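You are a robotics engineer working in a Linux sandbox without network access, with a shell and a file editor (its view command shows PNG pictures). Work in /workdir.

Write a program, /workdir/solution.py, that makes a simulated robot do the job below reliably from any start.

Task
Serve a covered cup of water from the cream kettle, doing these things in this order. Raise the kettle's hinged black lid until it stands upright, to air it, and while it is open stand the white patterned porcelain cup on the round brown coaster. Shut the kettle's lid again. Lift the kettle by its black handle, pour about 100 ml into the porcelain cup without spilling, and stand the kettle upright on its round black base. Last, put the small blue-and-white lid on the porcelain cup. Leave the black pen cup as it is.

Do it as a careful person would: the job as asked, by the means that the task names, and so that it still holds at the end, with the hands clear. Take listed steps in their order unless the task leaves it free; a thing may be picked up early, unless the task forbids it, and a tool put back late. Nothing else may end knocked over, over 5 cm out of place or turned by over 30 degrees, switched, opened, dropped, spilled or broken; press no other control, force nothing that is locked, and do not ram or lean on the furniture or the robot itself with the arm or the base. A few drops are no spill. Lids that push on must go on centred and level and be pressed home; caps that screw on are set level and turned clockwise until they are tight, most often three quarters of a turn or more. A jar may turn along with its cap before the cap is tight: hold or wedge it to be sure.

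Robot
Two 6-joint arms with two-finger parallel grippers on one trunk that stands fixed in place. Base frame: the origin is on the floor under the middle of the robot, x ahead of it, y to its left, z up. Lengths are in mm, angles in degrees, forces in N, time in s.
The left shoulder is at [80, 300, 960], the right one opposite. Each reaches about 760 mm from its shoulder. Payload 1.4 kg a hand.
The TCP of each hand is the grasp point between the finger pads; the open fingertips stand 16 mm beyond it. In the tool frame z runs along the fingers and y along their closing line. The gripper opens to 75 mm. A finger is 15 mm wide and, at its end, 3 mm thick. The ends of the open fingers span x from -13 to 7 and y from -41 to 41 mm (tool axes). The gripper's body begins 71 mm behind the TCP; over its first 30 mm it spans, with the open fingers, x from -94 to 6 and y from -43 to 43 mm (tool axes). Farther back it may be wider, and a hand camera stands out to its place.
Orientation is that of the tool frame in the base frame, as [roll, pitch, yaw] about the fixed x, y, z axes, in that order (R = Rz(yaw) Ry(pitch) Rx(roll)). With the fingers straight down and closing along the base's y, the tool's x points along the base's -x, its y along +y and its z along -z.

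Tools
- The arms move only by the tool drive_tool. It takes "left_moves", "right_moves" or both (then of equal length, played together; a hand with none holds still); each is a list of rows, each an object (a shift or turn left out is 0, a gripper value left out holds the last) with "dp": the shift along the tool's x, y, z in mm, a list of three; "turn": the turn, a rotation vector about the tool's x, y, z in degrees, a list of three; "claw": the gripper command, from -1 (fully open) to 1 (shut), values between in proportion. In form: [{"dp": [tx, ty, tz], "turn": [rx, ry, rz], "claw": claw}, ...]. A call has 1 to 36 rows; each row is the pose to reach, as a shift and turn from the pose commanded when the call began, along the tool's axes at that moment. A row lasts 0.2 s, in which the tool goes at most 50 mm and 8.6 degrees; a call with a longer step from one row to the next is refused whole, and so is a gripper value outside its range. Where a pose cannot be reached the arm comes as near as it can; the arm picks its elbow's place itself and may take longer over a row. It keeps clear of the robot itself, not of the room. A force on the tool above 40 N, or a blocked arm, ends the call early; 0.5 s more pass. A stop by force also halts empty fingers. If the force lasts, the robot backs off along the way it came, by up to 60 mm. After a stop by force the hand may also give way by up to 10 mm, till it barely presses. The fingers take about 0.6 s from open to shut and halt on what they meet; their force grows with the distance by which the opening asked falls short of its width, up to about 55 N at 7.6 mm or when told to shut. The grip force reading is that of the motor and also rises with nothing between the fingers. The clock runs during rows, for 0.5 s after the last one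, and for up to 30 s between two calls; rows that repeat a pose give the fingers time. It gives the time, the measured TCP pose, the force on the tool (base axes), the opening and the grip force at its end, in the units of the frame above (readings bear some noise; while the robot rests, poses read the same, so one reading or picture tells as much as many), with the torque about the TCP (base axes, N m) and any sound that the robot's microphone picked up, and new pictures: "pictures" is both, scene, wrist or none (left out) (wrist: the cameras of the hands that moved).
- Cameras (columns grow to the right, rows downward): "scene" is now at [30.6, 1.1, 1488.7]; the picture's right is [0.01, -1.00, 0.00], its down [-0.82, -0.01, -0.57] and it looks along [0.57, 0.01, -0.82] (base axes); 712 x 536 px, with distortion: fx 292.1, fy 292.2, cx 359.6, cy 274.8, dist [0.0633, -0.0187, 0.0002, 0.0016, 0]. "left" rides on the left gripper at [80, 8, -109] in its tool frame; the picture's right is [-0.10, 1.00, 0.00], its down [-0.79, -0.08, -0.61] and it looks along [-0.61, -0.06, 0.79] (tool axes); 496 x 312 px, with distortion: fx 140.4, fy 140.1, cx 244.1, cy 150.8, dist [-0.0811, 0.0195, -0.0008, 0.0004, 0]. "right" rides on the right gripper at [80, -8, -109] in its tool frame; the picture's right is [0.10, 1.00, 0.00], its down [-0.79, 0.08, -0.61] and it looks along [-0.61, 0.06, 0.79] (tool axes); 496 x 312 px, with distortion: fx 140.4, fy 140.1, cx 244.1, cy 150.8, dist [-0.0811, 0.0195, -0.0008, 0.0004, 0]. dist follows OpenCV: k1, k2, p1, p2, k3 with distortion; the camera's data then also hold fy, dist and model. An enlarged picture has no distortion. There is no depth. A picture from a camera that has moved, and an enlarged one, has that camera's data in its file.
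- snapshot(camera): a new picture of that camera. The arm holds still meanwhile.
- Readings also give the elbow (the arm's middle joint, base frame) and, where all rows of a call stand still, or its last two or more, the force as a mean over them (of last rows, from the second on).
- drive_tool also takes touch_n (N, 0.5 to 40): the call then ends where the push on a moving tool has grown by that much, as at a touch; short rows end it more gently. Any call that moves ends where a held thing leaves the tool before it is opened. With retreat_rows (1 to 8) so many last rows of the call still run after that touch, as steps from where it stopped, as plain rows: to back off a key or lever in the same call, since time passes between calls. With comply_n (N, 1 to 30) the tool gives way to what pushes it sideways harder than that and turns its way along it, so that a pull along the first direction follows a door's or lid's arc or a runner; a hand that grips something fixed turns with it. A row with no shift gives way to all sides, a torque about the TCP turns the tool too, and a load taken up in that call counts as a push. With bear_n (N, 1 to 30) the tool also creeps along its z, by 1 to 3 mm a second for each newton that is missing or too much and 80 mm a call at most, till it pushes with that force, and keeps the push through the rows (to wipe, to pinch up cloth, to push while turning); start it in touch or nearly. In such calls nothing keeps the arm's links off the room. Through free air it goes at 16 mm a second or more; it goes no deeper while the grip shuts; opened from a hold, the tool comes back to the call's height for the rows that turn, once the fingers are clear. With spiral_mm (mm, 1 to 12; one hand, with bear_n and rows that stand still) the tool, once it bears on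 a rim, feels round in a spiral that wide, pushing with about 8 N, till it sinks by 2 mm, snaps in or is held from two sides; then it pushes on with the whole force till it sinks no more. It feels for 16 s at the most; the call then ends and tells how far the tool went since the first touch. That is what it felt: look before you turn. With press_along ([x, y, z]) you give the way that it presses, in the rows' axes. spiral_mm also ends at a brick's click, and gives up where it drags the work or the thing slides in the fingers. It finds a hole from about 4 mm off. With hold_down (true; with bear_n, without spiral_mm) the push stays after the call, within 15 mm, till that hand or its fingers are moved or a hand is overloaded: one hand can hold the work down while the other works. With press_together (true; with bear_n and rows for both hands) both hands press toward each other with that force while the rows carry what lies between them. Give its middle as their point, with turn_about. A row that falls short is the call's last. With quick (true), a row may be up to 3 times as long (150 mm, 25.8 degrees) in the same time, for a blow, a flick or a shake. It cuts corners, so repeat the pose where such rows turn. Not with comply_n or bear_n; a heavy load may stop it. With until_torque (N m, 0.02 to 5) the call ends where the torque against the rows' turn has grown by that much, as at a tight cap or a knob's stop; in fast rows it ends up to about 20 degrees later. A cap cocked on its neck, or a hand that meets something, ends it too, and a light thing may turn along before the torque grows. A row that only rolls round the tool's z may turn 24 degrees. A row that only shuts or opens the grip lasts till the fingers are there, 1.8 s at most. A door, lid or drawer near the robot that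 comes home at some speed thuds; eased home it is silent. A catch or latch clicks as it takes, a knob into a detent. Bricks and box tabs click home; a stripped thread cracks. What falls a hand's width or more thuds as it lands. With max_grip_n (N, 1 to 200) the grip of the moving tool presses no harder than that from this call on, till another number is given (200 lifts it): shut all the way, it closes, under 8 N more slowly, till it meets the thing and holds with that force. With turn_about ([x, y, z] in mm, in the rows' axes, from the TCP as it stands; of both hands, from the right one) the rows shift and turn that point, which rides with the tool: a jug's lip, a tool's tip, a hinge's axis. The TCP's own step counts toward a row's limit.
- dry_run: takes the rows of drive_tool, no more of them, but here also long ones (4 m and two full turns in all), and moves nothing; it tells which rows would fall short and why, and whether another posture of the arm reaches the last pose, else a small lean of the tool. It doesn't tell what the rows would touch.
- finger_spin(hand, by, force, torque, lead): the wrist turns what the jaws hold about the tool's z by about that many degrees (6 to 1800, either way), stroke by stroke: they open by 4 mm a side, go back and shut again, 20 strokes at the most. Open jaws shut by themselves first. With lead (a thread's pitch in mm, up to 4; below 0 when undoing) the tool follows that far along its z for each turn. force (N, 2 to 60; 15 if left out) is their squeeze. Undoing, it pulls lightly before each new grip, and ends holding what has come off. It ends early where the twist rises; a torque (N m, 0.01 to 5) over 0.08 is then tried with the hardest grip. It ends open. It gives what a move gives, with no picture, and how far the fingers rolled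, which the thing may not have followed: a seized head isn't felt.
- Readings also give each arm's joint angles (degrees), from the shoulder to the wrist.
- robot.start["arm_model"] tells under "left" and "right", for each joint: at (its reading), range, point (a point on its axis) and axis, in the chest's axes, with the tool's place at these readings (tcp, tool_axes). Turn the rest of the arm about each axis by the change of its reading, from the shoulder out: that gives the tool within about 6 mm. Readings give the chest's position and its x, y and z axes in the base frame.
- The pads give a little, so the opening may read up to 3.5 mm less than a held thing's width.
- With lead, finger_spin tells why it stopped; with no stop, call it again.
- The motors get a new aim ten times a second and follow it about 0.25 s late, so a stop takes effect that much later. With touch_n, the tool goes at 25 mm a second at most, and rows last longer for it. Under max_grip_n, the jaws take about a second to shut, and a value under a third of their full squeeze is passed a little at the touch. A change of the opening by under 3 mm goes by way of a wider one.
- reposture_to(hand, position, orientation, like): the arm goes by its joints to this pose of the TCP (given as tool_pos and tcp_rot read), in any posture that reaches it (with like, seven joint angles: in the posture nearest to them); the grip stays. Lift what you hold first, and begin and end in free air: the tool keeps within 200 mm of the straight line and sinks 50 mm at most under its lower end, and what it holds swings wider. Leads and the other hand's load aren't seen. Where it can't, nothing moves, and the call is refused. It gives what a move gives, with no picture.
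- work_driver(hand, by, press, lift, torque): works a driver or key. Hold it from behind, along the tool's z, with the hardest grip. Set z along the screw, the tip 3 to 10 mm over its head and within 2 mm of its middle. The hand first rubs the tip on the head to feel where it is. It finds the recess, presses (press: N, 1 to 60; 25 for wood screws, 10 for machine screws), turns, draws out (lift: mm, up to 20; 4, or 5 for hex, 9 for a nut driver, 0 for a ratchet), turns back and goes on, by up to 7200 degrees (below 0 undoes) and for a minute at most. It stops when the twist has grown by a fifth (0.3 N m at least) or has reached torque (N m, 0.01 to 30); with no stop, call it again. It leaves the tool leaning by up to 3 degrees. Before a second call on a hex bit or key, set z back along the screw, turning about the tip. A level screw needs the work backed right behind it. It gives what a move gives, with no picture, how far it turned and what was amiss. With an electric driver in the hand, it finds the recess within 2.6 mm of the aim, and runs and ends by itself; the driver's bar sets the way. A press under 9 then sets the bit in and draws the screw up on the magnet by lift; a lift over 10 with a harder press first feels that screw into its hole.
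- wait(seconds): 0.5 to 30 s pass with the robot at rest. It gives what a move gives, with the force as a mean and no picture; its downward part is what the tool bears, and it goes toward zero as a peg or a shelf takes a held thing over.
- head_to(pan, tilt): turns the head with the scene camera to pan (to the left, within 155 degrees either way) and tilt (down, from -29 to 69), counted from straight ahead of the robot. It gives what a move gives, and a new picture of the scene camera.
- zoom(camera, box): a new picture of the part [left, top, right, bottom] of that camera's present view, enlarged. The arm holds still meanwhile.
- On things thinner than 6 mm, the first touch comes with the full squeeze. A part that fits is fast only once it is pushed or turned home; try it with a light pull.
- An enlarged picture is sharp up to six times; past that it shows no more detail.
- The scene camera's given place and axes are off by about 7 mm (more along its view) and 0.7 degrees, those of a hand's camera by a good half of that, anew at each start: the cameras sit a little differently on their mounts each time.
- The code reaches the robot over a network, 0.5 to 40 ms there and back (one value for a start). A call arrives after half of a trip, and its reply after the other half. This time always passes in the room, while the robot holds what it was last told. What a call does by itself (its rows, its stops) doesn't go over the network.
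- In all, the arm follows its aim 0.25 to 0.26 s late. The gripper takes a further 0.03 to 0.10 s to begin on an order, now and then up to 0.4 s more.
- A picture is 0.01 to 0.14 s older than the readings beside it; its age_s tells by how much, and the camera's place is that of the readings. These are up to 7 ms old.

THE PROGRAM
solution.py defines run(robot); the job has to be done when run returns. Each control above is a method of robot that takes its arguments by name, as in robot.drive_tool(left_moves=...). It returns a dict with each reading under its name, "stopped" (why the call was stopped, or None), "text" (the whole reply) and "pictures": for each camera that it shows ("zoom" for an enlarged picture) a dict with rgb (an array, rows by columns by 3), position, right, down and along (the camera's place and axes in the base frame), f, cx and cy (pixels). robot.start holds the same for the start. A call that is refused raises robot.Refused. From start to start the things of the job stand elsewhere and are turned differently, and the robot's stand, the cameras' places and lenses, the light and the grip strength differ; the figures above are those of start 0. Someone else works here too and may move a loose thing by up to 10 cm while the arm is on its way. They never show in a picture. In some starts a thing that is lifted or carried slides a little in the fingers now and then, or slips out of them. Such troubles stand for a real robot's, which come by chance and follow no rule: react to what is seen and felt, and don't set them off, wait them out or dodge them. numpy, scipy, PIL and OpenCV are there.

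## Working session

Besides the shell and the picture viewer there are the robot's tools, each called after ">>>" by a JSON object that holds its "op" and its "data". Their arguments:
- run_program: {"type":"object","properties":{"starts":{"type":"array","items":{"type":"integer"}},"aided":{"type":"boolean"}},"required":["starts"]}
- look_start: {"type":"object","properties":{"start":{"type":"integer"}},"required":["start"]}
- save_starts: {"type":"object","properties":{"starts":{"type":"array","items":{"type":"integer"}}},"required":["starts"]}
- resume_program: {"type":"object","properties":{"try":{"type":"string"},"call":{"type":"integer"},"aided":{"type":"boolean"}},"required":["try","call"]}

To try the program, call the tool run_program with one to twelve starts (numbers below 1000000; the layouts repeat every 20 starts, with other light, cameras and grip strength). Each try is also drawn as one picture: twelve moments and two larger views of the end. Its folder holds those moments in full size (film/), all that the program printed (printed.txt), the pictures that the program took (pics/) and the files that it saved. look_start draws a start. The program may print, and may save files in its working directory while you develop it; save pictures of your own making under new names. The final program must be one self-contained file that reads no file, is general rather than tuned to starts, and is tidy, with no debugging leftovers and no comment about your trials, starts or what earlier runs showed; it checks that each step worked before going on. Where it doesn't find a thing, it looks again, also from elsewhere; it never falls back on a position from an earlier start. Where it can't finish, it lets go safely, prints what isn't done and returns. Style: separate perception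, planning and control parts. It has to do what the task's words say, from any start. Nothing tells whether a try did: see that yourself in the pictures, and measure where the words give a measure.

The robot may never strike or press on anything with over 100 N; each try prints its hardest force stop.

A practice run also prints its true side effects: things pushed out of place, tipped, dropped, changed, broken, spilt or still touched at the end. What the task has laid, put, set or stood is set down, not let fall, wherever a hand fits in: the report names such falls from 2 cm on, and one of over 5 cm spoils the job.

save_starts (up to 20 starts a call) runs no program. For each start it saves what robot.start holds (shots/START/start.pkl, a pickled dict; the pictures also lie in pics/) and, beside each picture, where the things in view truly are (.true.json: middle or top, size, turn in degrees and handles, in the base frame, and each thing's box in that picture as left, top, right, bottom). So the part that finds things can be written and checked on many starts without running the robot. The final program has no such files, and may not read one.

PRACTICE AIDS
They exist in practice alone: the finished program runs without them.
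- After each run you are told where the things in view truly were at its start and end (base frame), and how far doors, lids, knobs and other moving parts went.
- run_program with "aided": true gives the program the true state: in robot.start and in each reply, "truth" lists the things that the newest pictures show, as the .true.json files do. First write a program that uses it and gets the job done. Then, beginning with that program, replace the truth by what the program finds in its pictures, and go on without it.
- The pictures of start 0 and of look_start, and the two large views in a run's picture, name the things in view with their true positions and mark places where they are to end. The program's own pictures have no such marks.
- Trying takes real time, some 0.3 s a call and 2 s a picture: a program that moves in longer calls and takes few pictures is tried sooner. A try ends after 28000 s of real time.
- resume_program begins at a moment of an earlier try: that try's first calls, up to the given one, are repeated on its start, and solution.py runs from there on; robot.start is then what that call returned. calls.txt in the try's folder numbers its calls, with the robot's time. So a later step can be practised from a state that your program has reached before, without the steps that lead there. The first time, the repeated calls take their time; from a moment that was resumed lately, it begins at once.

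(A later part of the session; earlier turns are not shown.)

>>> {"op": "run_program", "data": {"starts": [302,305,308,309,311,313]}}

```text
start 302: the program ran to its end; ended at 351 s after 417 calls; force stops 0; side effects: none; picture: runs/054_start302/film.png
truly, at the start (base frame, mm): kettle lid middle [711.0, 67.0, 979.0], turned to -0.0 degrees (shut 0.0, open 82.0); porcelain cup middle [697.0, -282.0, 823.0], turned 109.0 degrees; coaster middle [531.0, -144.0, 784.0], turned 5.0 degrees; kettle middle [710.0, 39.0, 878.0], turned -90.0 degrees; kettle base top [800.0, -110.0, 797.0], turned 90.0 degrees; cup lid middle [526.0, -287.0, 796.0], turned 94.0 degrees; pen cup middle [615.0, -435.0, 836.0], turned -90.0 degrees; receipt pad middle [548.0, 513.0, 798.0], turned -98.0 degrees; envelope middle [550.0, 511.0, 794.0], turned -105.0 degrees; envelope middle [551.0, 509.0, 790.0], turned -110.0 degrees; notebook middle [615.0, -485.0, 783.0], turned -90.0 degrees; kettle switch middle [613.0, 15.0, 802.0], turned to -0.0 degrees (shut 0.0, open 14.0); paper stack middle [684.0, 515.0, 784.0], turned -93.0 degrees; tissue roll middle [705.0, 562.0, 839.0], turned -90.0 degrees; brass windmill middle [735.0, -550.0, 921.0], turned -125.0 degrees; windmill rotor middle [722.0, -541.0, 1011.0], turned to 0.0 degrees (shut 0.0, open 360.0)
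truly, at the end (base frame, mm): kettle lid middle [796.0, -113.0, 995.0], turned to -0.0 degrees (shut 0.0, open 82.0); porcelain cup middle [536.0, -139.0, 830.0], turned 124.0 degrees; coaster middle [531.0, -144.0, 784.0], turned 5.0 degrees; kettle middle [791.0, -140.0, 894.0], turned -100.0 degrees; cup lid middle [538.0, -138.0, 889.0], turned 111.0 degrees; receipt pad middle [548.0, 513.0, 798.0], turned -98.0 degrees; envelope middle [550.0, 511.0, 794.0], turned -105.0 degrees; envelope middle [551.0, 509.0, 790.0], turned -110.0 degrees; pen cup middle [615.0, -435.0, 836.0], turned -90.0 degrees
truly, parts that move: kettle lid turns from 0 (shut) to 82 (open) degrees: -0 at the start, -0 to 82 on the way, -0 at the end; kettle switch turns from 0 (shut) to 14 (open) degrees: -0 at the start, -0 to -0 on the way, 0 at the end; windmill rotor turns from 0 (shut) to 360 (open) degrees: 0 at the start, 0 to 0 on the way, 0 at the end; right top desk drawer slides from 0 (shut) to 360 (open) mm: 0 at the start, 0 to 0 on the way, 0 at the end; remote cooler key slides from 0 (shut) to 3 (open) mm: -0 at the start, -0 to -0 on the way, -0 at the end; remote warmer key slides from 0 (shut) to 3 (open) mm: -0 at the start, -0 to -0 on the way, -0 at the end
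Done: the covered cup holds about 104 ml.

start 305: the program ran to its end; ended at 336 s after 404 calls; force stops 0; side effects: none; picture: runs/054_start305/film.png
truly, at the start (base frame, mm): kettle lid middle [661.0, 117.0, 979.0], turned to -0.0 degrees (shut 0.0, open 82.0); porcelain cup middle [698.0, -235.0, 823.0], turned 35.0 degrees; coaster middle [550.0, -80.0, 784.0], turned -90.0 degrees; kettle middle [660.0, 89.0, 878.0], turned -90.0 degrees; kettle base top [750.0, -60.0, 797.0], turned 90.0 degrees; cup lid middle [518.0, -214.0, 796.0], turned 8.0 degrees; pen cup middle [565.0, -385.0, 836.0], turned -90.0 degrees; notebook middle [565.0, -435.0, 783.0], turned -90.0 degrees; receipt pad middle [498.0, 563.0, 798.0], turned -98.0 degrees; envelope middle [500.0, 561.0, 794.0], turned -105.0 degrees; envelope middle [501.0, 559.0, 790.0], turned -110.0 degrees; kettle switch middle [563.0, 65.0, 802.0], turned to -0.0 degrees (shut 0.0, open 14.0); brass windmill middle [685.0, -500.0, 921.0], turned -125.0 degrees; windmill rotor middle [672.0, -491.0, 1011.0], turned to 0.0 degrees (shut 0.0, open 360.0); paper stack middle [634.0, 565.0, 784.0], turned -93.0 degrees; tissue roll middle [655.0, 612.0, 839.0], turned -90.0 degrees
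truly, at the end (base frame, mm): kettle lid middle [755.0, -63.0, 995.0], turned to -0.0 degrees (shut 0.0, open 82.0); porcelain cup middle [556.0, -77.0, 830.0], turned 50.0 degrees; coaster middle [550.0, -80.0, 784.0], turned -90.0 degrees; kettle middle [758.0, -91.0, 894.0], turned -81.0 degrees; cup lid middle [555.0, -76.0, 889.0], turned 22.0 degrees; pen cup middle [565.0, -385.0, 836.0], turned -90.0 degrees; receipt pad middle [498.0, 563.0, 798.0], turned -98.0 degrees; envelope middle [500.0, 561.0, 794.0], turned -105.0 degrees; envelope middle [501.0, 559.0, 790.0], turned -110.0 degrees; notebook middle [565.0, -435.0, 783.0], turned -90.0 degrees; windmill rotor middle [672.0, -491.0, 1011.0], turned to 0.0 degrees (shut 0.0, open 360.0)
truly, parts that move: kettle lid turns from 0 (shut) to 82 (open) degrees: -0 at the start, -0 to 82 on the way, -0 at the end; kettle switch turns from 0 (shut) to 14 (open) degrees: -0 at the start, -0 to -0 on the way, 0 at the end; windmill rotor turns from 0 (shut) to 360 (open) degrees: 0 at the start, 0 to 0 on the way, 0 at the end; remote cooler key slides from 0 (shut) to 3 (open) mm: -0 at the start, -0 to -0 on the way, -0 at the end; remote warmer key slides from 0 (shut) to 3 (open) mm: -0 at the start, -0 to -0 on the way, -0 at the end; right top desk drawer slides from 0 (shut) to 360 (open) mm: 0 at the start, 0 to 0 on the way, 0 at the end
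Done: the covered cup holds about 103 ml.

start 308: the program ran to its end; ended at 405 s after 475 calls; force stops 0; side effects: none; picture: runs/054_start308/film.png
truly, at the start (base frame, mm): kettle lid middle [611.0, 367.0, 979.0], turned to -0.0 degrees (shut 0.0, open 82.0); porcelain cup middle [600.0, 15.0, 823.0], turned -70.0 degrees; coaster middle [500.0, 170.0, 784.0], turned -90.0 degrees; kettle middle [610.0, 339.0, 878.0], turned -90.0 degrees; kettle base top [826.0, 207.0, 797.0], turned -53.0 degrees; cup lid middle [486.0, 16.0, 796.0], turned -120.0 degrees; notebook middle [515.0, -185.0, 783.0], turned -90.0 degrees; pen cup middle [515.0, -135.0, 836.0], turned -90.0 degrees; brass windmill middle [635.0, -250.0, 921.0], turned -125.0 degrees; windmill rotor middle [622.0, -241.0, 1011.0], turned to 0.0 degrees (shut 0.0, open 360.0); receipt pad middle [448.0, 813.0, 798.0], turned -98.0 degrees; envelope middle [450.0, 811.0, 794.0], turned -105.0 degrees; envelope middle [451.0, 809.0, 790.0], turned -110.0 degrees; guardian lion middle [735.0, -354.0, 907.0], turned 2.0 degrees; right shallow desk drawer middle [635.0, -145.0, 661.0], slid to 0.0 (shut 0.0, open 360.0); sample album middle [775.0, -300.0, 807.0], turned -93.0 degrees
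truly, at the end (base frame, mm): kettle lid middle [819.0, 204.0, 995.0], turned to -0.0 degrees (shut 0.0, open 82.0); porcelain cup middle [503.0, 169.0, 830.0], turned -73.0 degrees; coaster middle [500.0, 170.0, 784.0], turned -90.0 degrees; kettle middle [801.0, 183.0, 894.0], turned -130.0 degrees; cup lid middle [505.0, 169.0, 889.0], turned -103.0 degrees; windmill rotor middle [622.0, -241.0, 1011.0], turned to 0.0 degrees (shut 0.0, open 360.0); notebook middle [515.0, -185.0, 783.0], turned -90.0 degrees; pen cup middle [515.0, -135.0, 836.0], turned -90.0 degrees
truly, parts that move: kettle lid turns from 0 (shut) to 82 (open) degrees: -0 at the start, -0 to 82 on the way, -0 at the end; windmill rotor turns from 0 (shut) to 360 (open) degrees: 0 at the start, 0 to 0 on the way, 0 at the end; right shallow desk drawer slides from 0 (shut) to 360 (open) mm: 0 at the start, 0 to 0 on the way, 0 at the end; kettle switch turns from 0 (shut) to 14 (open) degrees: -0 at the start, -0 to -0 on the way, 0 at the end; right top desk drawer slides from 0 (shut) to 360 (open) mm: 0 at the start, 0 to 0 on the way, 0 at the end; wide desk drawer slides from 0 (shut) to 320 (open) mm: 0 at the start, 0 to 0 on the way, 0 at the end; remote cooler key slides from 0 (shut) to 3 (open) mm: -0 at the start, -0 to -0 on the way, -0 at the end; remote warmer key slides from 0 (shut) to 3 (open) mm: -0 at the start, -0 to -0 on the way, -0 at the end
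Done: the covered cup holds about 103 ml.

start 309: the program ran to its end; ended at 348 s after 415 calls; force stops 0; side effects: none; picture: runs/054_start309/film.png
truly, at the start (base frame, mm): kettle lid middle [711.0, 67.0, 979.0], turned to -0.0 degrees (shut 0.0, open 82.0); porcelain cup middle [737.0, -267.0, 823.0], turned -54.0 degrees; coaster middle [541.0, -110.0, 784.0], turned -15.0 degrees; kettle middle [710.0, 39.0, 878.0], turned -90.0 degrees; kettle base top [800.0, -110.0, 797.0], turned 90.0 degrees; cup lid middle [564.0, -258.0, 796.0], turned -162.0 degrees; pen cup middle [615.0, -435.0, 836.0], turned -90.0 degrees; receipt pad middle [548.0, 513.0, 798.0], turned -98.0 degrees; envelope middle [550.0, 511.0, 794.0], turned -105.0 degrees; envelope middle [551.0, 509.0, 790.0], turned -110.0 degrees; notebook middle [615.0, -485.0, 783.0], turned -90.0 degrees; kettle switch middle [613.0, 15.0, 802.0], turned to -0.0 degrees (shut 0.0, open 14.0); paper stack middle [684.0, 515.0, 784.0], turned -93.0 degrees; tissue roll middle [705.0, 562.0, 839.0], turned -90.0 degrees; brass windmill middle [735.0, -550.0, 921.0], turned -125.0 degrees; windmill rotor middle [722.0, -541.0, 1011.0], turned to 0.0 degrees (shut 0.0, open 360.0)
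truly, at the end (base frame, mm): kettle lid middle [795.0, -112.0, 995.0], turned to -0.0 degrees (shut 0.0, open 82.0); porcelain cup middle [546.0, -107.0, 830.0], turned -36.0 degrees; coaster middle [541.0, -110.0, 784.0], turned -15.0 degrees; kettle middle [789.0, -140.0, 894.0], turned -101.0 degrees; cup lid middle [547.0, -105.0, 889.0], turned -146.0 degrees; receipt pad middle [548.0, 513.0, 798.0], turned -98.0 degrees; envelope middle [550.0, 511.0, 794.0], turned -105.0 degrees; envelope middle [551.0, 509.0, 790.0], turned -110.0 degrees; pen cup middle [615.0, -435.0, 836.0], turned -90.0 degrees
truly, parts that move: kettle lid turns from 0 (shut) to 82 (open) degrees: -0 at the start, -0 to 82 on the way, -0 at the end; kettle switch turns from 0 (shut) to 14 (open) degrees: -0 at the start, -0 to -0 on the way, 0 at the end; windmill rotor turns from 0 (shut) to 360 (open) degrees: 0 at the start, 0 to 0 on the way, 0 at the end; remote cooler key slides from 0 (shut) to 3 (open) mm: -0 at the start, -0 to -0 on the way, -0 at the end; remote warmer key slides from 0 (shut) to 3 (open) mm: -0 at the start, -0 to -0 on the way, -0 at the end; right top desk drawer slides from 0 (shut) to 360 (open) mm: 0 at the start, 0 to 0 on the way, 0 at the end
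Done: the covered cup holds about 96 ml.

start 311: the program ran to its end; ended at 201 s after 203 calls; force stops 0; side effects: none; picture: runs/054_start311/film.png
truly, at the start (base frame, mm): kettle lid middle [711.0, 67.0, 979.0], turned to -0.0 degrees (shut 0.0, open 82.0); porcelain cup middle [676.0, -264.0, 823.0], turned -173.0 degrees; coaster middle [539.0, -68.0, 784.0], turned 97.0 degrees; kettle middle [710.0, 39.0, 878.0], turned -90.0 degrees; kettle base top [800.0, -110.0, 797.0], turned 90.0 degrees; cup lid middle [550.0, -194.0, 796.0], turned 86.0 degrees; pen cup middle [615.0, -435.0, 836.0], turned -90.0 degrees; receipt pad middle [548.0, 513.0, 798.0], turned -98.0 degrees; envelope middle [550.0, 511.0, 794.0], turned -105.0 degrees; envelope middle [551.0, 509.0, 790.0], turned -110.0 degrees; notebook middle [615.0, -485.0, 783.0], turned -90.0 degrees; kettle switch middle [613.0, 15.0, 802.0], turned to -0.0 degrees (shut 0.0, open 14.0); paper stack middle [684.0, 515.0, 784.0], turned -93.0 degrees; tissue roll middle [705.0, 562.0, 839.0], turned -90.0 degrees; brass windmill middle [735.0, -550.0, 921.0], turned -125.0 degrees; windmill rotor middle [722.0, -541.0, 1011.0], turned to 0.0 degrees (shut 0.0, open 360.0)
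truly, at the end (base frame, mm): kettle lid middle [673.0, 132.0, 975.0], turned to -0.0 degrees (shut 0.0, open 82.0); porcelain cup middle [543.0, -67.0, 830.0], turned -150.0 degrees; coaster middle [539.0, -68.0, 784.0], turned 97.0 degrees; kettle middle [670.0, 41.0, 922.0], turned -67.0 degrees; kettle base top [800.0, -110.0, 797.0], turned 90.0 degrees; cup lid middle [550.0, -194.0, 796.0], turned 86.0 degrees; kettle switch middle [578.0, -42.0, 912.0], turned to -0.0 degrees (shut 0.0, open 14.0); kettle base middle [800.0, -110.0, 791.0], turned -90.0 degrees; receipt pad middle [548.0, 513.0, 798.0], turned -98.0 degrees; envelope middle [550.0, 511.0, 794.0], turned -105.0 degrees; envelope middle [551.0, 509.0, 790.0], turned -110.0 degrees; bull figurine middle [917.0, 334.0, 862.0], turned -80.0 degrees; desk thermometer middle [885.0, 409.0, 908.0], turned -89.0 degrees
truly, parts that move: kettle lid turns from 0 (shut) to 82 (open) degrees: -0 at the start, -0 to 82 on the way, -0 at the end; kettle switch turns from 0 (shut) to 14 (open) degrees: -0 at the start, -0 to -0 on the way, -0 at the end; windmill rotor turns from 0 (shut) to 360 (open) degrees: 0 at the start, 0 to 0 on the way, 0 at the end; right shallow desk drawer slides from 0 (shut) to 360 (open) mm: 0 at the start, 0 to 0 on the way, 0 at the end; right top desk drawer slides from 0 (shut) to 360 (open) mm: 0 at the start, 0 to 0 on the way, 0 at the end
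While trying to pour the water: the kettle has slipped in the fingers.
While putting the kettle back: the kettle has slipped in the fingers.
While putting the kettle back: there is no way to carry the kettle.
While putting the kettle back: the right arm does not reach.
While putting the kettle back: the right arm does not reach.
While putting the kettle back: the right arm does not reach.
Stopped, because stopped in row 2 (right hand): the arm was blocked (hand on something outside); the commanded pose is now the measured one. Not done: pour the water; stand the kettle on its base; put the lid on the cup.

start 313: the program ran to its end; ended at 387 s after 444 calls; force stops 0; side effects: none; picture: runs/054_start313/film.png
truly, at the start (base frame, mm): kettle lid middle [711.0, 67.0, 979.0], turned to -0.0 degrees (shut 0.0, open 82.0); porcelain cup middle [734.0, -268.0, 823.0], turned 21.0 degrees; coaster middle [537.0, -108.0, 784.0], turned 97.0 degrees; kettle middle [710.0, 39.0, 878.0], turned -90.0 degrees; kettle base top [800.0, -110.0, 797.0], turned 90.0 degrees; cup lid middle [557.0, -269.0, 796.0], turned 0.0 degrees; pen cup middle [615.0, -435.0, 836.0], turned -90.0 degrees; receipt pad middle [548.0, 513.0, 798.0], turned -98.0 degrees; envelope middle [550.0, 511.0, 794.0], turned -105.0 degrees; envelope middle [551.0, 509.0, 790.0], turned -110.0 degrees; notebook middle [615.0, -485.0, 783.0], turned -90.0 degrees; kettle switch middle [613.0, 15.0, 802.0], turned to -0.0 degrees (shut 0.0, open 14.0); paper stack middle [684.0, 515.0, 784.0], turned -93.0 degrees; tissue roll middle [705.0, 562.0, 839.0], turned -90.0 degrees; brass windmill middle [735.0, -550.0, 921.0], turned -125.0 degrees; windmill rotor middle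 [722.0, -541.0, 1011.0], turned to 0.0 degrees (shut 0.0, open 360.0)
truly, at the end (base frame, mm): kettle lid middle [796.0, -110.0, 995.0], turned to -0.0 degrees (shut 0.0, open 82.0); porcelain cup middle [540.0, -105.0, 830.0], turned 34.0 degrees; coaster middle [537.0, -108.0, 784.0], turned 97.0 degrees; kettle middle [786.0, -137.0, 894.0], turned -110.0 degrees; cup lid middle [541.0, -104.0, 889.0], turned 19.0 degrees; receipt pad middle [548.0, 513.0, 798.0], turned -98.0 degrees; envelope middle [550.0, 511.0, 794.0], turned -105.0 degrees; envelope middle [551.0, 509.0, 790.0], turned -110.0 degrees; pen cup middle [615.0, -435.0, 836.0], turned -90.0 degrees
truly, parts that move: kettle lid turns from 0 (shut) to 82 (open) degrees: -0 at the start, -0 to 82 on the way, -0 at the end; kettle switch turns from 0 (shut) to 14 (open) degrees: -0 at the start, -0 to -0 on the way, 0 at the end; windmill rotor turns from 0 (shut) to 360 (open) degrees: 0 at the start, 0 to 0 on the way, 0 at the end; right shallow desk drawer slides from 0 (shut) to 360 (open) mm: 0 at the start, 0 to 0 on the way, 0 at the end; remote cooler key slides from 0 (shut) to 3 (open) mm: -0 at the start, -0 to -0 on the way, -0 at the end; right top desk drawer slides from 0 (shut) to 360 (open) mm: 0 at the start, 0 to 0 on the way, 0 at the end
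While trying to stand the cup on the coaster: stopped in row 9 (right hand): the held thing left the tool; the commanded pose is now the measured one.
Done: the covered cup holds about 101 ml.
```

View /workdir/runs/054_start311/film.png

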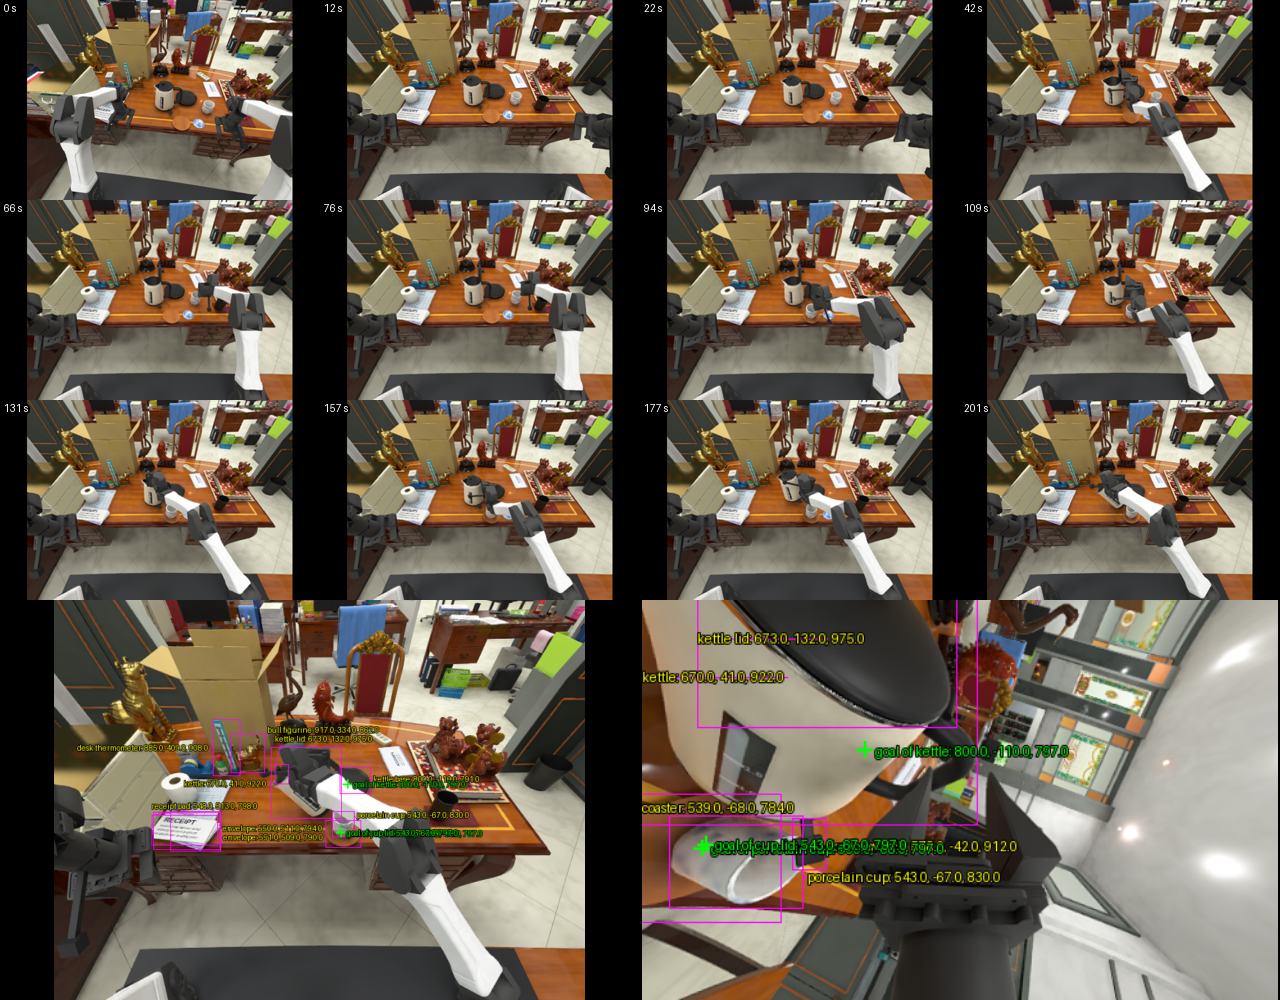

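```bash
cd /workdir; cat runs/054_start311/printed.txt; tail -75 runs/054_start311/calls.txt | cut -c1-220; ls runs/054_start311/pics | tail -50
```

```text
While trying to pour the water: the kettle has slipped in the fingers.
While putting the kettle back: the kettle has slipped in the fingers.
While putting the kettle back: there is no way to carry the kettle.
While putting the kettle back: the right arm does not reach.
While putting the kettle back: the right arm does not reach.
While putting the kettle back: the right arm does not reach.
Stopped, because stopped in row 2 (right hand): the arm was blocked (hand on something outside); the commanded pose is now the measured one. Not done: pour the water; stand the kettle on its base; put the lid on the cup.
129 138.4 s drive_tool
130 138.4 s zoom
131 138.7 s zoom
132 138.8 s zoom
133 138.8 s zoom
134 138.9 s zoom
135 139.0 s zoom
136 142.7 s drive_tool
137 149.0 s drive_tool
138 149.1 s zoom
139 149.3 s zoom
140 150.8 s drive_tool
141 150.8 s zoom
142 152.2 s drive_tool
143 152.2 s zoom
144 153.6 s drive_tool
145 154.3 s drive_tool
146 155.4 s drive_tool
147 156.5 s wait
148 157.2 s reposture_to
149 158.0 s reposture_to
150 158.7 s reposture_to
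151 159.5 s reposture_to
152 160.2 s reposture_to
153 160.9 s reposture_to
154 161.7 s reposture_to
155 162.4 s reposture_to
156 163.4 s wait
157 164.4 s wait
158 164.5 s zoom
159 167.0 s wait
160 167.1 s zoom
161 167.9 s reposture_to
162 168.7 s reposture_to
163 169.4 s reposture_to
164 170.2 s reposture_to
165 171.2 s wait
166 171.2 s zoom
167 172.4 s reposture_to
168 173.2 s reposture_to
169 173.9 s reposture_to
170 174.7 s reposture_to
171 175.7 s wait
172 175.7 s zoom
173 176.6 s reposture_to
174 177.3 s reposture_to
175 178.4 s wait
176 179.4 s wait
177 179.4 s zoom
178 182.0 s wait
179 182.1 s zoom
180 182.9 s reposture_to
181 183.7 s reposture_to
182 184.4 s reposture_to
183 185.2 s reposture_to
184 186.0 s reposture_to
185 187.8 s wait
186 187.8 s zoom
187 188.7 s reposture_to
188 189.5 s reposture_to
189 190.5 s wait
190 190.5 s zoom
191 191.4 s reposture_to
192 192.1 s reposture_to
193 193.1 s wait
194 193.2 s zoom
195 194.0 s reposture_to
196 195.0 s wait
197 195.0 s zoom
198 195.9 s reposture_to
199 196.6 s reposture_to
200 197.4 s reposture_to
201 198.1 s reposture_to
202 198.9 s reposture_to
203 200.6 s drive_tool
122_zoom.json
122_zoom.png
126_zoom.json
126_zoom.png
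127_zoom.json
127_zoom.png
129_zoom.json
129_zoom.png
131_zoom.json
131_zoom.png
151_zoom.json
151_zoom.png
152_zoom.json
152_zoom.png
153_zoom.json
153_zoom.png
154_zoom.json
154_zoom.png
155_zoom.json
155_zoom.png
156_zoom.json
156_zoom.png
160_zoom.json
160_zoom.png
161_zoom.json
161_zoom.png
163_zoom.json
163_zoom.png
165_zoom.json
165_zoom.png
181_zoom.json
181_zoom.png
184_zoom.json
184_zoom.png
190_zoom.json
190_zoom.png
196_zoom.json
196_zoom.png
202_zoom.json
202_zoom.png
204_zoom.json
204_zoom.png
212_zoom.json
212_zoom.png
216_zoom.json
216_zoom.png
220_zoom.json
220_zoom.png
223_zoom.json
223_zoom.png
```

```bash
cd /workdir; cat src/f_job.py
```

```text
# ======================================================================================
# The job
# ======================================================================================

class Handling(NamedTuple):
    opening: float
    release: float  # the opening to let go with; a finger that rests on the thing drags it along
    force: float
    widths: tuple  # the least and the most that the gripper reads with a sound hold
    weight: float
    centre: tuple  # of the weight, in the thing's frame


HANDLING = {
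    "kettle lid": Handling(48, 48, 12, (10, 30), 0.0, (0, 0, 0)),
    "cup": Handling(40, 22, 25, (2.5, 14), 2.2, (0, 0, 40)),
    "kettle": Handling(46, 46, 200, (15, 44), KETTLE_WEIGHT, KETTLE_CENTRE),
    "cup lid": Handling(44, 32, 20, (8, 22), 0.8, (0, 0, 10)),
}
PORTION, ENOUGH = 100.0, 88.0  # ml
STEP_TIME = 0.85  # s from one look at the water to the next


class Hold:
    """A thing in a hand. It ties the hand's readings to where the head sees the thing."""

    def __init__(self, arm, name, grip):
        self.arm, self.name, self.grip, self.width = arm, name, grip, arm.width
        self.shift, self.twist = np.zeros(3), np.eye(3)

    def corrected(self, hand):
        return Pose(hand.p + self.shift, self.twist @ hand.R)

    def thing_at(self, hand):
        return self.corrected(hand) @ self.grip.inverse()

    def hand_for(self, thing):
        hand = thing @ self.grip
        return Pose(hand.p - self.shift, self.twist.T @ hand.R)

    @property
    def pose(self):
        return self.thing_at(self.arm.pose)

    def seen_at(self, thing):
        hand, read = thing @ self.grip, self.arm.pose
        self.shift, self.twist = hand.p - read.p, hand.R @ read.R.T

    def slid_to(self, thing):
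        """Like seen_at, but a change of the thing's slant, or a jump, is put down to the grip."""
        grip = (thing.inverse() @ self.corrected(self.arm.pose)).squared()
        self.grip = grip if norm(grip.p - self.grip.p) > 16 else Pose(self.grip.p, grip.R)
        self.seen_at(thing)

    def leaning(self, thing):
        """This upright pose, tipped over the front of its foot by what the wrist can't make up for."""
        poses = [thing.turned(rot(thing.R[:, 1], lean), thing.at(KETTLE_RADIUS * X)) for lean in range(0, 61, 3)]
        return next((pose for pose in poses if abs(self.arm.chain.joints(self.hand_for(pose))[5]) < 108), thing)

    def is_jolted(self):
        return abs(self.arm.width - self.width) > 0.8

    def is_sound(self):
        least, most = HANDLING[self.name].widths
        return least < self.arm.width < most

    def check(self):
        self.arm.rest()
        self.width = self.arm.width
        if not self.is_sound():
            raise Trouble(f"the {self.name} is not in the fingers, which are {self.width:.0f} mm apart")


class Step(NamedTuple):
    what: str
    needs: tuple
    act: Callable
    done: Callable


class Job:
    TRIES = 6

    def __init__(self, robot):
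        self.link = Link(robot)
        self.arms = {side: Arm(self.link, side) for side in SIDES}
        self.eyes = Eyes(self.link)
        self.scene = self.grasp = self.hold = self.origin = None
        self.aired, self.served, self.tried = False, 0.0, []
        self.steps = [
            Step("raise the kettle's lid", ("kettle",), lambda: self.swing_lid(LID_OPEN + 3),
                 lambda: self.aired or self.scene.lid_angle > 74),
            Step("stand the cup on the coaster", ("cup", "coaster"), lambda: self.transfer(cup_grasps),
                 lambda: self.scene.seated("cup")),
            Step("shut the kettle's lid", ("kettle",), lambda: self.swing_lid(-1),
                 lambda: self.aired and self.scene.lid_angle < 4),
            Step("pour the water", ("kettle", "cup"), self.serve, lambda: self.served > ENOUGH),
            Step("stand the kettle on its base", ("kettle", "base"), self.serve, lambda: self.scene.seated("kettle")),
            Step("put the lid on the cup", ("cup lid", "cup"), lambda: self.transfer(cup_lid_grasps),
                 lambda: self.scene.seated("cup lid"))]

    def do(self):
        """Work on the first step that the cameras don't show to be done, till there is none."""
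        tries, left = Counter(), self.steps
        try:
            self.get_ready()
            while left := self.steps_left():
                tries[left[0].what] += 1
                if tries[left[0].what] > self.TRIES:
                    raise Trouble(f"{self.TRIES} tries to {left[0].what} failed")
                self.attempt(left[0])
        except Trouble as trouble:
            print(f"Stopped, because {trouble}. Not done: {'; '.join(step.what for step in left)}.")
        else:
            print(f"Done: the covered cup holds about {self.served:.0f} ml.")

    def steps_left(self):
        self.aired = self.aired or (self.scene.lid_angle > 74 and self.scene.seated("cup"))
        return [step for step in self.steps if not step.done()]

    def attempt(self, step):
        try:
            for name in step.needs:
                self.look_for(name)
            step.act()
            self.tried.clear()
        except Trouble as trouble:
            print(f"While trying to {step.what}: {trouble}.")
        self.put_back()
        self.withdraw()
        self.scene = self.eyes.survey(self.scene)

    def get_ready(self):
        for side, arm in self.arms.items():
            raised, sure = arm.goal.shifted(100 * UP), False
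            for stop in (raised, raised.towards(PARKED[side], 0.5), PARKED[side]):
                arm.move(stop, step=30)
                sure = sure or self.eyes.calibrate(side)
        self.scene = self.eyes.first_survey()

    def look_for(self, name):
        """Make sure that a thing's place is known: what the head misses, a hand seeks from the side."""
        for side in SIDES:
            if name not in self.scene.things:
                self.travel(side, LOOKOUTS[side])
                self.scene = self.eyes.search_aside(side, name, self.scene)
                self.travel(side, PARKED[side])
        if name not in self.scene.things:
            raise Trouble(f"the {name} is not to be seen")

    def has_moved(self, name):
        """Look at a thing again, and tell whether it has left its place."""
        found = self.eyes.find(name, self.scene_now()).things.get(name)
        if found is None:
            raise Trouble(f"the {name} is not to be seen")
        moved = name not in self.scene.things or apart(found.p, self.scene.things[name].p) > 12
        if moved:
            self.scene = self.scene.having(name, found)
        return moved

    def scene_now(self):
        return self.scene.having(self.hold.name, self.hold.pose) if self.hold else self.scene

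    # ---- taking, carrying and letting go

    def travel(self, side, goal):
        """Move an empty hand."""
        self.arms[side].follow(free_way(Room(self.scene_now(), side), self.arms[side].goal, goal))

    def park(self, side):
        if self.arms[side].goal.gap(PARKED[side])[0] > 30:
            self.travel(side, PARKED[side])

    def take(self, grasps_in):
        """Close in on a thing under the hand's camera and grip it."""
        grasp = choose_grasp(grasps_in, self.scene, self.tried)
        arm, name, handling = self.arms[grasp.side], grasp.target, HANDLING[grasp.target]
        whole = "kettle" if name == "kettle lid" else name
        arm.open(handling.opening)
        self.travel(grasp.side, grasp.before(self.scene.frame(name)))
        if self.has_moved(whole):
            raise Trouble(f"the {whole} has been moved")
        self.grasp, self.origin, seen = grasp, self.scene.frame(name), self.scene
        self.tried.append(grasp)
        for part, leeway in ((0.6, 36), (0.25, 12), (0.0, 9)):
            pose = self.eyes.close_up(grasp.side, whole, seen.things[whole], leeway, seen.lid_angle)
            seen = seen.having(whole, pose)
            arm.reach(within_reach(grasp, self.origin, seen.frame(name)) @ Pose(part * grasp.approach))
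        arm.shut(handling.force)
        hold = Hold(arm, name, seen.frame(name).inverse() @ arm.goal)
        hold.check()
        hold.seen_at(self.origin)
        return hold

    def pick_up(self, grasps_in):
        hold = self.hold = self.take(grasps_in)
        handling, room = HANDLING[hold.name], Room(self.scene, hold.arm.side, held=hold.name)
        hold.arm.bear(handling.weight, hold.grip.inverse().at(handling.centre))
        self.convey([lift_goal(room, hold.name, self.origin, hold.hand_for)], step=12)
        self.observe()

    def observe(self):
        """See how the held thing lies in the fingers, and where that puts it."""
        hold = self.hold
        pried = hold.arm.width > hold.width + 2
        hold.check()
        if hold.name == "kettle":
            guesses = [hold.pose @ hold.grip @ grip.inverse() for grip in slipped_grips(hold.name, hold.grip)]
            hold.slid_to(self.eyes.follow(hold.name, guesses, self.scene) or hold.pose)
            if pried:
                raise Trouble("the kettle has slipped in the fingers")
        else:
            hold.grip = self.eyes.grip(hold.arm.side, hold.name, hold.grip) or hold.grip
            hold.seen_at(self.eyes.follow(hold.name, [hold.pose], self.scene) or hold.pose)

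    def align(self):
        """Observe, and place a small thing by the support that its own hand's camera sees below it."""
        self.observe()
        hold, support = self.hold, self.scene.under(self.hold.pose.p, self.hold.name)
        if support and hold.name != "kettle":
            held, below = hold.arm.pose @ hold.grip.inverse(), self.scene.things[support]
            guess = held @ hold.pose.inverse() @ below
            with suppress(Trouble):
                seen = self.eyes.close_up(hold.arm.side, support, guess, 21, others={hold.name: held})
                hold.seen_at(below @ seen.inverse() @ held)

    def convey(self, stops, step=24, turn=5):
        """Take the held thing through these poses; a heavy one step by step, with an eye on it."""
        hold, arm, count = self.hold, self.hold.arm, 0
        whole = subdivide([hold.thing_at(arm.goal), *stops], step, turn)
        if arm.laden:
            while stops:
                stop = hold.thing_at(arm.chain.nearest(hold.hand_for(stops[0])))
                way, count = subdivide([hold.thing_at(arm.goal), stop], step, turn), count + 1
                if count > 2 * len(whole) + 12:
                    raise Trouble(f"the {hold.name} does not get to where it is carried")
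                arm.step(hold.hand_for(way[0] if len(way) > 1 else stops[0]))
                stops = stops[len(way) == 1:]
                if hold.is_jolted() or count % 4 == 0:
                    self.observe()
        else:
            arm.follow([hold.hand_for(pose) for pose in whole])
            hold.check()

    def carry(self, end):
        hold = self.hold
        room = Room(self.scene, hold.arm.side, held=hold.name)
        self.convey(carry_way(room, hold.name, hold.pose, end, hold.hand_for)[1:])

    def set_down(self, goal):
        """From a little above the goal. What has to come down leaning is rocked on to its foot in a loose grip."""
        hold, arm = self.hold, self.hold.arm
        for height in (14, 8):
            self.align()
            landing = hold.leaning(goal)
            self.convey([landing.shifted(height * UP)], step=8)
            arm.settle()
        for pose in subdivide([landing.shifted(8 * UP), landing.shifted(-4 * UP)], 5, 4):
            arm.step(hold.hand_for(pose), learn=False)
        arm.bear(0.0, sink=10 * arm.laden)
        self.scene, self.hold = self.scene.having(hold.name, goal), None
        if landing.gap(goal)[1] > 1:
            arm.shut(6)
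            arm.move(arm.goal.shifted(hold.hand_for(goal).p - hold.hand_for(landing).p), step=6)

    def put_on_support(self, choose_turn):
        """Carry the held thing over its support, which may be moved meanwhile, and set it down there."""
        name = self.hold.name
        support = SUPPORTS[name][0]
        self.has_moved(support)
        for _ in range(4):
            turn = choose_turn()
            self.carry(Pose(self.scene.seat(name) + 28 * UP, turn))
            self.observe()
            if not self.has_moved(support):
                return self.set_down(Pose(self.scene.seat(name), turn))
        raise Trouble(f"the {support} does not stay in place")

    def put_back(self):
        """Return whatever is still held to where it was taken from, or else stand it down where it is."""
        for home in (True, True, True, False, False):
            if self.hold and self.hold.is_sound():
                try:
                    with suppress(Trouble):
                        self.park(other_side(self.hold.arm.side))
                    self.observe()
                    here = self.hold.pose.upright()
                    goal = self.origin if home else Pose(np.append(here.p[:2], DESK), here.R)
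                    self.convey([self.hold.leaning(here)])
                    self.carry(self.hold.leaning(goal).shifted(28 * UP))
                    self.set_down(goal)
                except Trouble as trouble:
                    print(f"While putting the {self.hold.name} back: {trouble}.")
        self.hold = None

    def withdraw(self):
        """Open, back away and park."""
        if self.grasp:
            arm, grasp, self.grasp = self.arms[self.grasp.side], self.grasp, None
            with suppress(Trouble):
                arm.relax()
            arm.open(max(arm.width, HANDLING[grasp.target].release))
            with suppress(Trouble):
                arm.move(arm.goal @ Pose(grasp.approach), step=15)
        for side in 2 * SIDES:
            with suppress(Trouble):
                self.park(side)

    # ---- the steps

    def swing_lid(self, angle):
        hold = self.take(knob_grasps)
        kettle = self.scene.things["kettle"]
        angles = np.linspace(self.scene.lid_angle, angle, 22)[1:]
        hold.arm.follow([hold.hand_for(lid_pose(kettle, now)) for now in angles])
        hold.arm.settle()
        self.scene = self.scene._replace(lid_angle=angle)

    def transfer(self, grasps_in):
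        """Move a small thing on to its support."""
        self.pick_up(grasps_in)
        self.put_on_support(lambda: self.grasp.turn)

    def serve(self):
        """Lift the kettle, pour what the cup lacks, and stand the kettle on its base."""
        self.pick_up(lambda scene: handle_grasps(scene, self.served <= ENOUGH))
        side, hand_for = self.hold.arm.side, self.hold.hand_for
        if self.served <= ENOUGH:
            self.fill(best([best_pour(self.scene, side, hand_for)], "pour"))
        self.put_on_support(lambda: best(stand_options(self.scene, side, hand_for), "reach the base with this arm").R)

    def fill(self, pour):
        free = other_side(self.hold.arm.side)
        self.carry(pour.at(0))
        if pour.lookout:
            self.travel(free, pour.lookout)
        self.observe()
        if self.has_moved("cup"):
            raise Trouble("the cup has been moved")
        camera, cup = (free, self.eyes.close_up(free, "cup", pour.cup, 60)) if pour.lookout else ("scene", pour.cup)

        def gauge():
            return self.eyes.water(camera, cup, self.scene_now().things)

        self.served = gauge()
        try:
            self.convey([pour.at(tilt) for tilt in (15, 30, 45, 60, 68)])
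            self.observe()
            self.convey([pour.at(72)])
            self.hold.arm.settle()
            self.meter(gauge, pour, 72)
        finally:
            tilt = angle_between(self.hold.pose.R[:, 2], UP)
            self.convey([pour.at(back) for back in (60, 45, 30) if back <= tilt])
        self.convey([pour.at(15), pour.at(0)])
        self.park(free)

    def meter(self, gauge, pour, tilt):
        """Tip the kettle ever more slowly as the cup fills, allowing for the water that is on its way."""
        while tilt < 90:
            before, self.served = self.served, gauge()
            flow = np.clip(self.served - before, 6, 24)  # in the time of one step
            lack = PORTION - self.served - flow / 2
            if lack > flow:
                tilt += np.clip(lack / 40, 0.2, 1)
            else:
                time.sleep(STEP_TIME * max(lack, 0) / flow)
                self.convey([pour.at(tilt - 8), pour.at(68)])
                self.served = gauge()
                if self.served > ENOUGH:
                    return
                tilt -= 2
            self.convey([pour.at(tilt)])
        raise Trouble("no more water is seen to reach the cup")


def run(robot):
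    Job(robot).do()
```

```bash
cd /workdir; cat dev/v.py; python dev/v.py 054_start311 4 380 181 184 190 196 202 204 212 216 220 223 2>&1 | tail -3; cat src/e_control.py
```

```text
exec(open('/workdir/dev/data.py').read())
ims=[];lab=[]
for a in sys.argv[4:]:
    for f in sorted(glob.glob('/workdir/runs/%s_*/d%03d_*.pkl'%(sys.argv[1],int(a)))):
        d=rec(f)
        for p in d['pics']: ims.append(p['rgb']); lab.append(f.split('/')[-1][:-4])
sheet(ims,int(sys.argv[2]),int(sys.argv[3]),labels=lab)
  File "<string>", line 31, in sheet
cv2.error: OpenCV(4.12.0) /io/opencv/modules/imgcodecs/src/loadsave.cpp:1146: error: (-215:Assertion failed) !_img.empty() in function 'imwrite'

# ======================================================================================
# Control
# ======================================================================================

class Link:
    """The robot's calls, with the latest readings kept."""

    def __init__(self, robot):
        self.robot, self.reading = robot, robot.start

    def call(self, name, **arguments):
        try:
            reply = getattr(self.robot, name)(**arguments)
        except self.robot.Refused as refusal:
            raise Trouble(f"{name} was refused: {refusal}") from None
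        if "left_tool_pos" in reply:
            self.reading = reply
        return reply

    def hand(self, side):
        angles = self.reading[side + "_tcp_rot"]
        return Pose(np.array(self.reading[side + "_tool_pos"], float),
                    Rotation.from_euler("xyz", angles, degrees=True).as_matrix())

    def width(self, side):
        return self.reading[side + "_width"]


class Arm:
    """One arm. Its joints are springs with friction, so each command leads its goal by both."""

    FRICTION = np.array([0.18, 0.6, 0.38, 0.38, 0.2, 0.28])  # degrees of lead that keep a joint sliding
    BINDING = np.array([0, 0.14, 0.09, 0.05, 0.05, 0.05])  # more of that for each degree of sag
    SHOULDER_LEAD = 9.3  # degrees; with more lag than this the arm counts as blocked

    def __init__(self, link, side):
        self.link, self.side, self.chain = link, side, CHAINS[side]
        self.goal = self.sent = self.pose
        self.sense, self.trim = np.zeros(6), np.zeros(6)
        self.weight, self.centre = 0.0, np.zeros(3)

    @property
    def pose(self):
        return self.link.hand(self.side)

    @property
    def joints(self):
        return self.chain.joints(self.pose)

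    @property
    def width(self):
        return self.link.width(self.side)

    @property
    def laden(self):
        return self.weight > 5

    def sag(self, q):
        return self.chain.sag(q, self.weight, self.centre)

    def friction(self, q):
        return self.FRICTION + self.BINDING * abs(self.sag(q))

    def lead(self, q):
        return self.sag(q) + self.sense * self.friction(q)

    def reachable(self, goal):
        near = self.chain.nearest(goal)
        if self.chain.room(near) < -1 or near.gap(goal)[0] > 15:
            raise Trouble(f"the {self.side} arm does not reach")
        return near

    def aim(self, goal):
        """The command that takes the hand on to this goal."""
        goal = self.reachable(goal)
        q = self.chain.joints(goal)
        self.sense = np.clip(self.sense + 4 * (q - self.chain.joints(self.goal)) / self.FRICTION, -1, 1)
        self.goal = goal
        return self.command(q + self.lead(q) + self.trim)

    def command(self, q):
        if self.laden:
            q = q + max(0, self.joints[1] - q[1] - self.SHOULDER_LEAD) * np.array([0, 1, 0, -1, 0, 0])
        low = np.maximum(self.chain.LOW + 0.3, [-999, -999, self.chain.BEND + 4, -999, -999, -999])
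        return self.chain.pose(np.clip(q, low, self.chain.HIGH - 0.3))

    def jump(self, command):
        """Go by the joints. Unlike rows, this allows for the sag under a heavy load."""
        reply = self.link.call("reposture_to", hand=self.side, position=command.p.tolist(),
                               orientation=Rotation.from_matrix(command.R).as_euler("xyz", degrees=True).tolist())
        self.sent = command
        self.check(reply)

    def rows(self, commands, claw=None, **options):
        commands = subdivide([self.sent] + commands, 45, 8)
        for first in range(0, len(commands), 36):
            part = [self.sent.inverse() @ command for command in commands[first:first + 36]]
            moves = [{"dp": row.p.tolist(), "turn": turn_of(row.R).tolist()} for row in part]
            if claw is not None:
                moves = [dict(move, claw=claw) for move in moves]
            reply = self.link.call("drive_tool", **{self.side + "_moves": moves}, **options)
            self.sent = (self.sent @ part[-1]).squared()
            self.check(reply)

    def check(self, reply):
        if reply["stopped"] or "out of reach" in reply["text"]:
            self.goal = self.sent = self.pose
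            self.sense, self.trim = np.zeros(6), np.zeros(6)
            raise Trouble(reply["stopped"] or f"the {self.side} arm fell short")

    def send(self, commands):
        if self.laden:
            for command in commands:
                self.jump(command)
        else:
            self.rows(commands)

    def follow(self, way):
        """Along these poses, easing out at the end."""
        before = ([self.goal] + way)[-2]
        way = way[:-1] + [before.towards(way[-1], part) for part in (0.55, 0.85, 1)]
        self.send([self.aim(pose) for pose in way])

    def move(self, *stops, step=20, turn=5):
        self.follow(subdivide([self.goal, *stops], step, turn))

    def step(self, goal, learn=True):
        """One short step under load, in parts where the shoulder can't keep up or the arm would swing.

        From the joints that slid it learns what the load model misses."""
        goal, part = self.reachable(goal), 0
        while part < 1:
            before, change = self.joints, self.chain.joints(goal) - self.chain.joints(self.goal)
            spare = np.clip(self.SHOULDER_LEAD - before[1] + self.chain.joints(self.sent)[1], 0.4, 3)
            part = 1 / np.ceil(max(1, -change[1] / spare, change[1] / 2.6, abs(change[2]) / 5.5))
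            self.jump(self.aim(self.goal.towards(goal, part)))
            sliding = (self.joints - before) * self.sense > 0.12
            missed = self.chain.joints(self.sent) - self.joints - self.lead(self.joints) - self.trim
            self.trim = self.trim + 0.3 * learn * sliding * missed

    def settle(self):
        """Nudge the joints till the hand reads what it should, as nearly as their sticking and slipping allows."""
        goal, last = self.chain.joints(self.goal), np.inf
        for allowed in np.linspace(1.8, 3.0, 5) + self.laden:
            distance, angle = self.pose.gap(self.goal)
            if distance < allowed and angle < allowed / 2.5:
                break
            q, sent = self.joints, self.chain.joints(self.sent)
            push = np.sign(goal - q) * (abs(goal - q) > 0.12)
            sense, stuck = np.where(push != 0, push, self.sense), abs(q - last) < 0.08
            nudge = abs(push) * (goal - q) + (0.8 * (sense - self.sense) + 0.3 * stuck * push) * self.friction(goal)
            self.sense, last = sense, q
            self.send([self.command(sent + part * nudge) for part in ((1,) if self.laden else (0.5, 1, 1))])
        if self.weight:
            self.trim = self.chain.joints(self.sent) - self.joints - self.lead(self.joints)

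    def reach(self, *stops, **options):
        self.move(*stops, **options)
        self.settle()

    def bear(self, weight, centre=None, sink=0.0):
        """Take up a load, or hand it back to its support, without moving it."""
        self.centre = self.centre if centre is None else centre
        start, trim, goal = self.weight, self.trim, self.goal
        count = int(abs(weight - start) / 3) + 1
        for part in np.arange(1, count + 1) / count:
            self.weight, self.trim = start + part * (weight - start), (1 - part) * trim
            self.jump(self.aim(goal.shifted(-part * sink * UP)))

    def relax(self):
        """Rest where the hand is now."""
        self.goal, self.weight = self.pose, 0.0
        self.sense, self.trim = np.zeros(6), np.zeros(6)
        self.jump(self.goal)

    def rest(self):
        """Give the arm and the fingers time to come to rest."""
        for _ in range(4):
            width = self.width
            self.link.call("wait", seconds=0.5)
            if abs(self.width - width) < 0.5:
                break

    def open(self, width):
        self.rows([self.sent] * 2, claw=1 - 2 * width / 75)

    def shut(self, force):
        """With no lead left in the joints, lest the hand creep on."""
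        self.sense = np.zeros(6)
        self.rows([self.pose])
        self.rows([self.sent] * 2, claw=1.0, max_grip_n=force)
```

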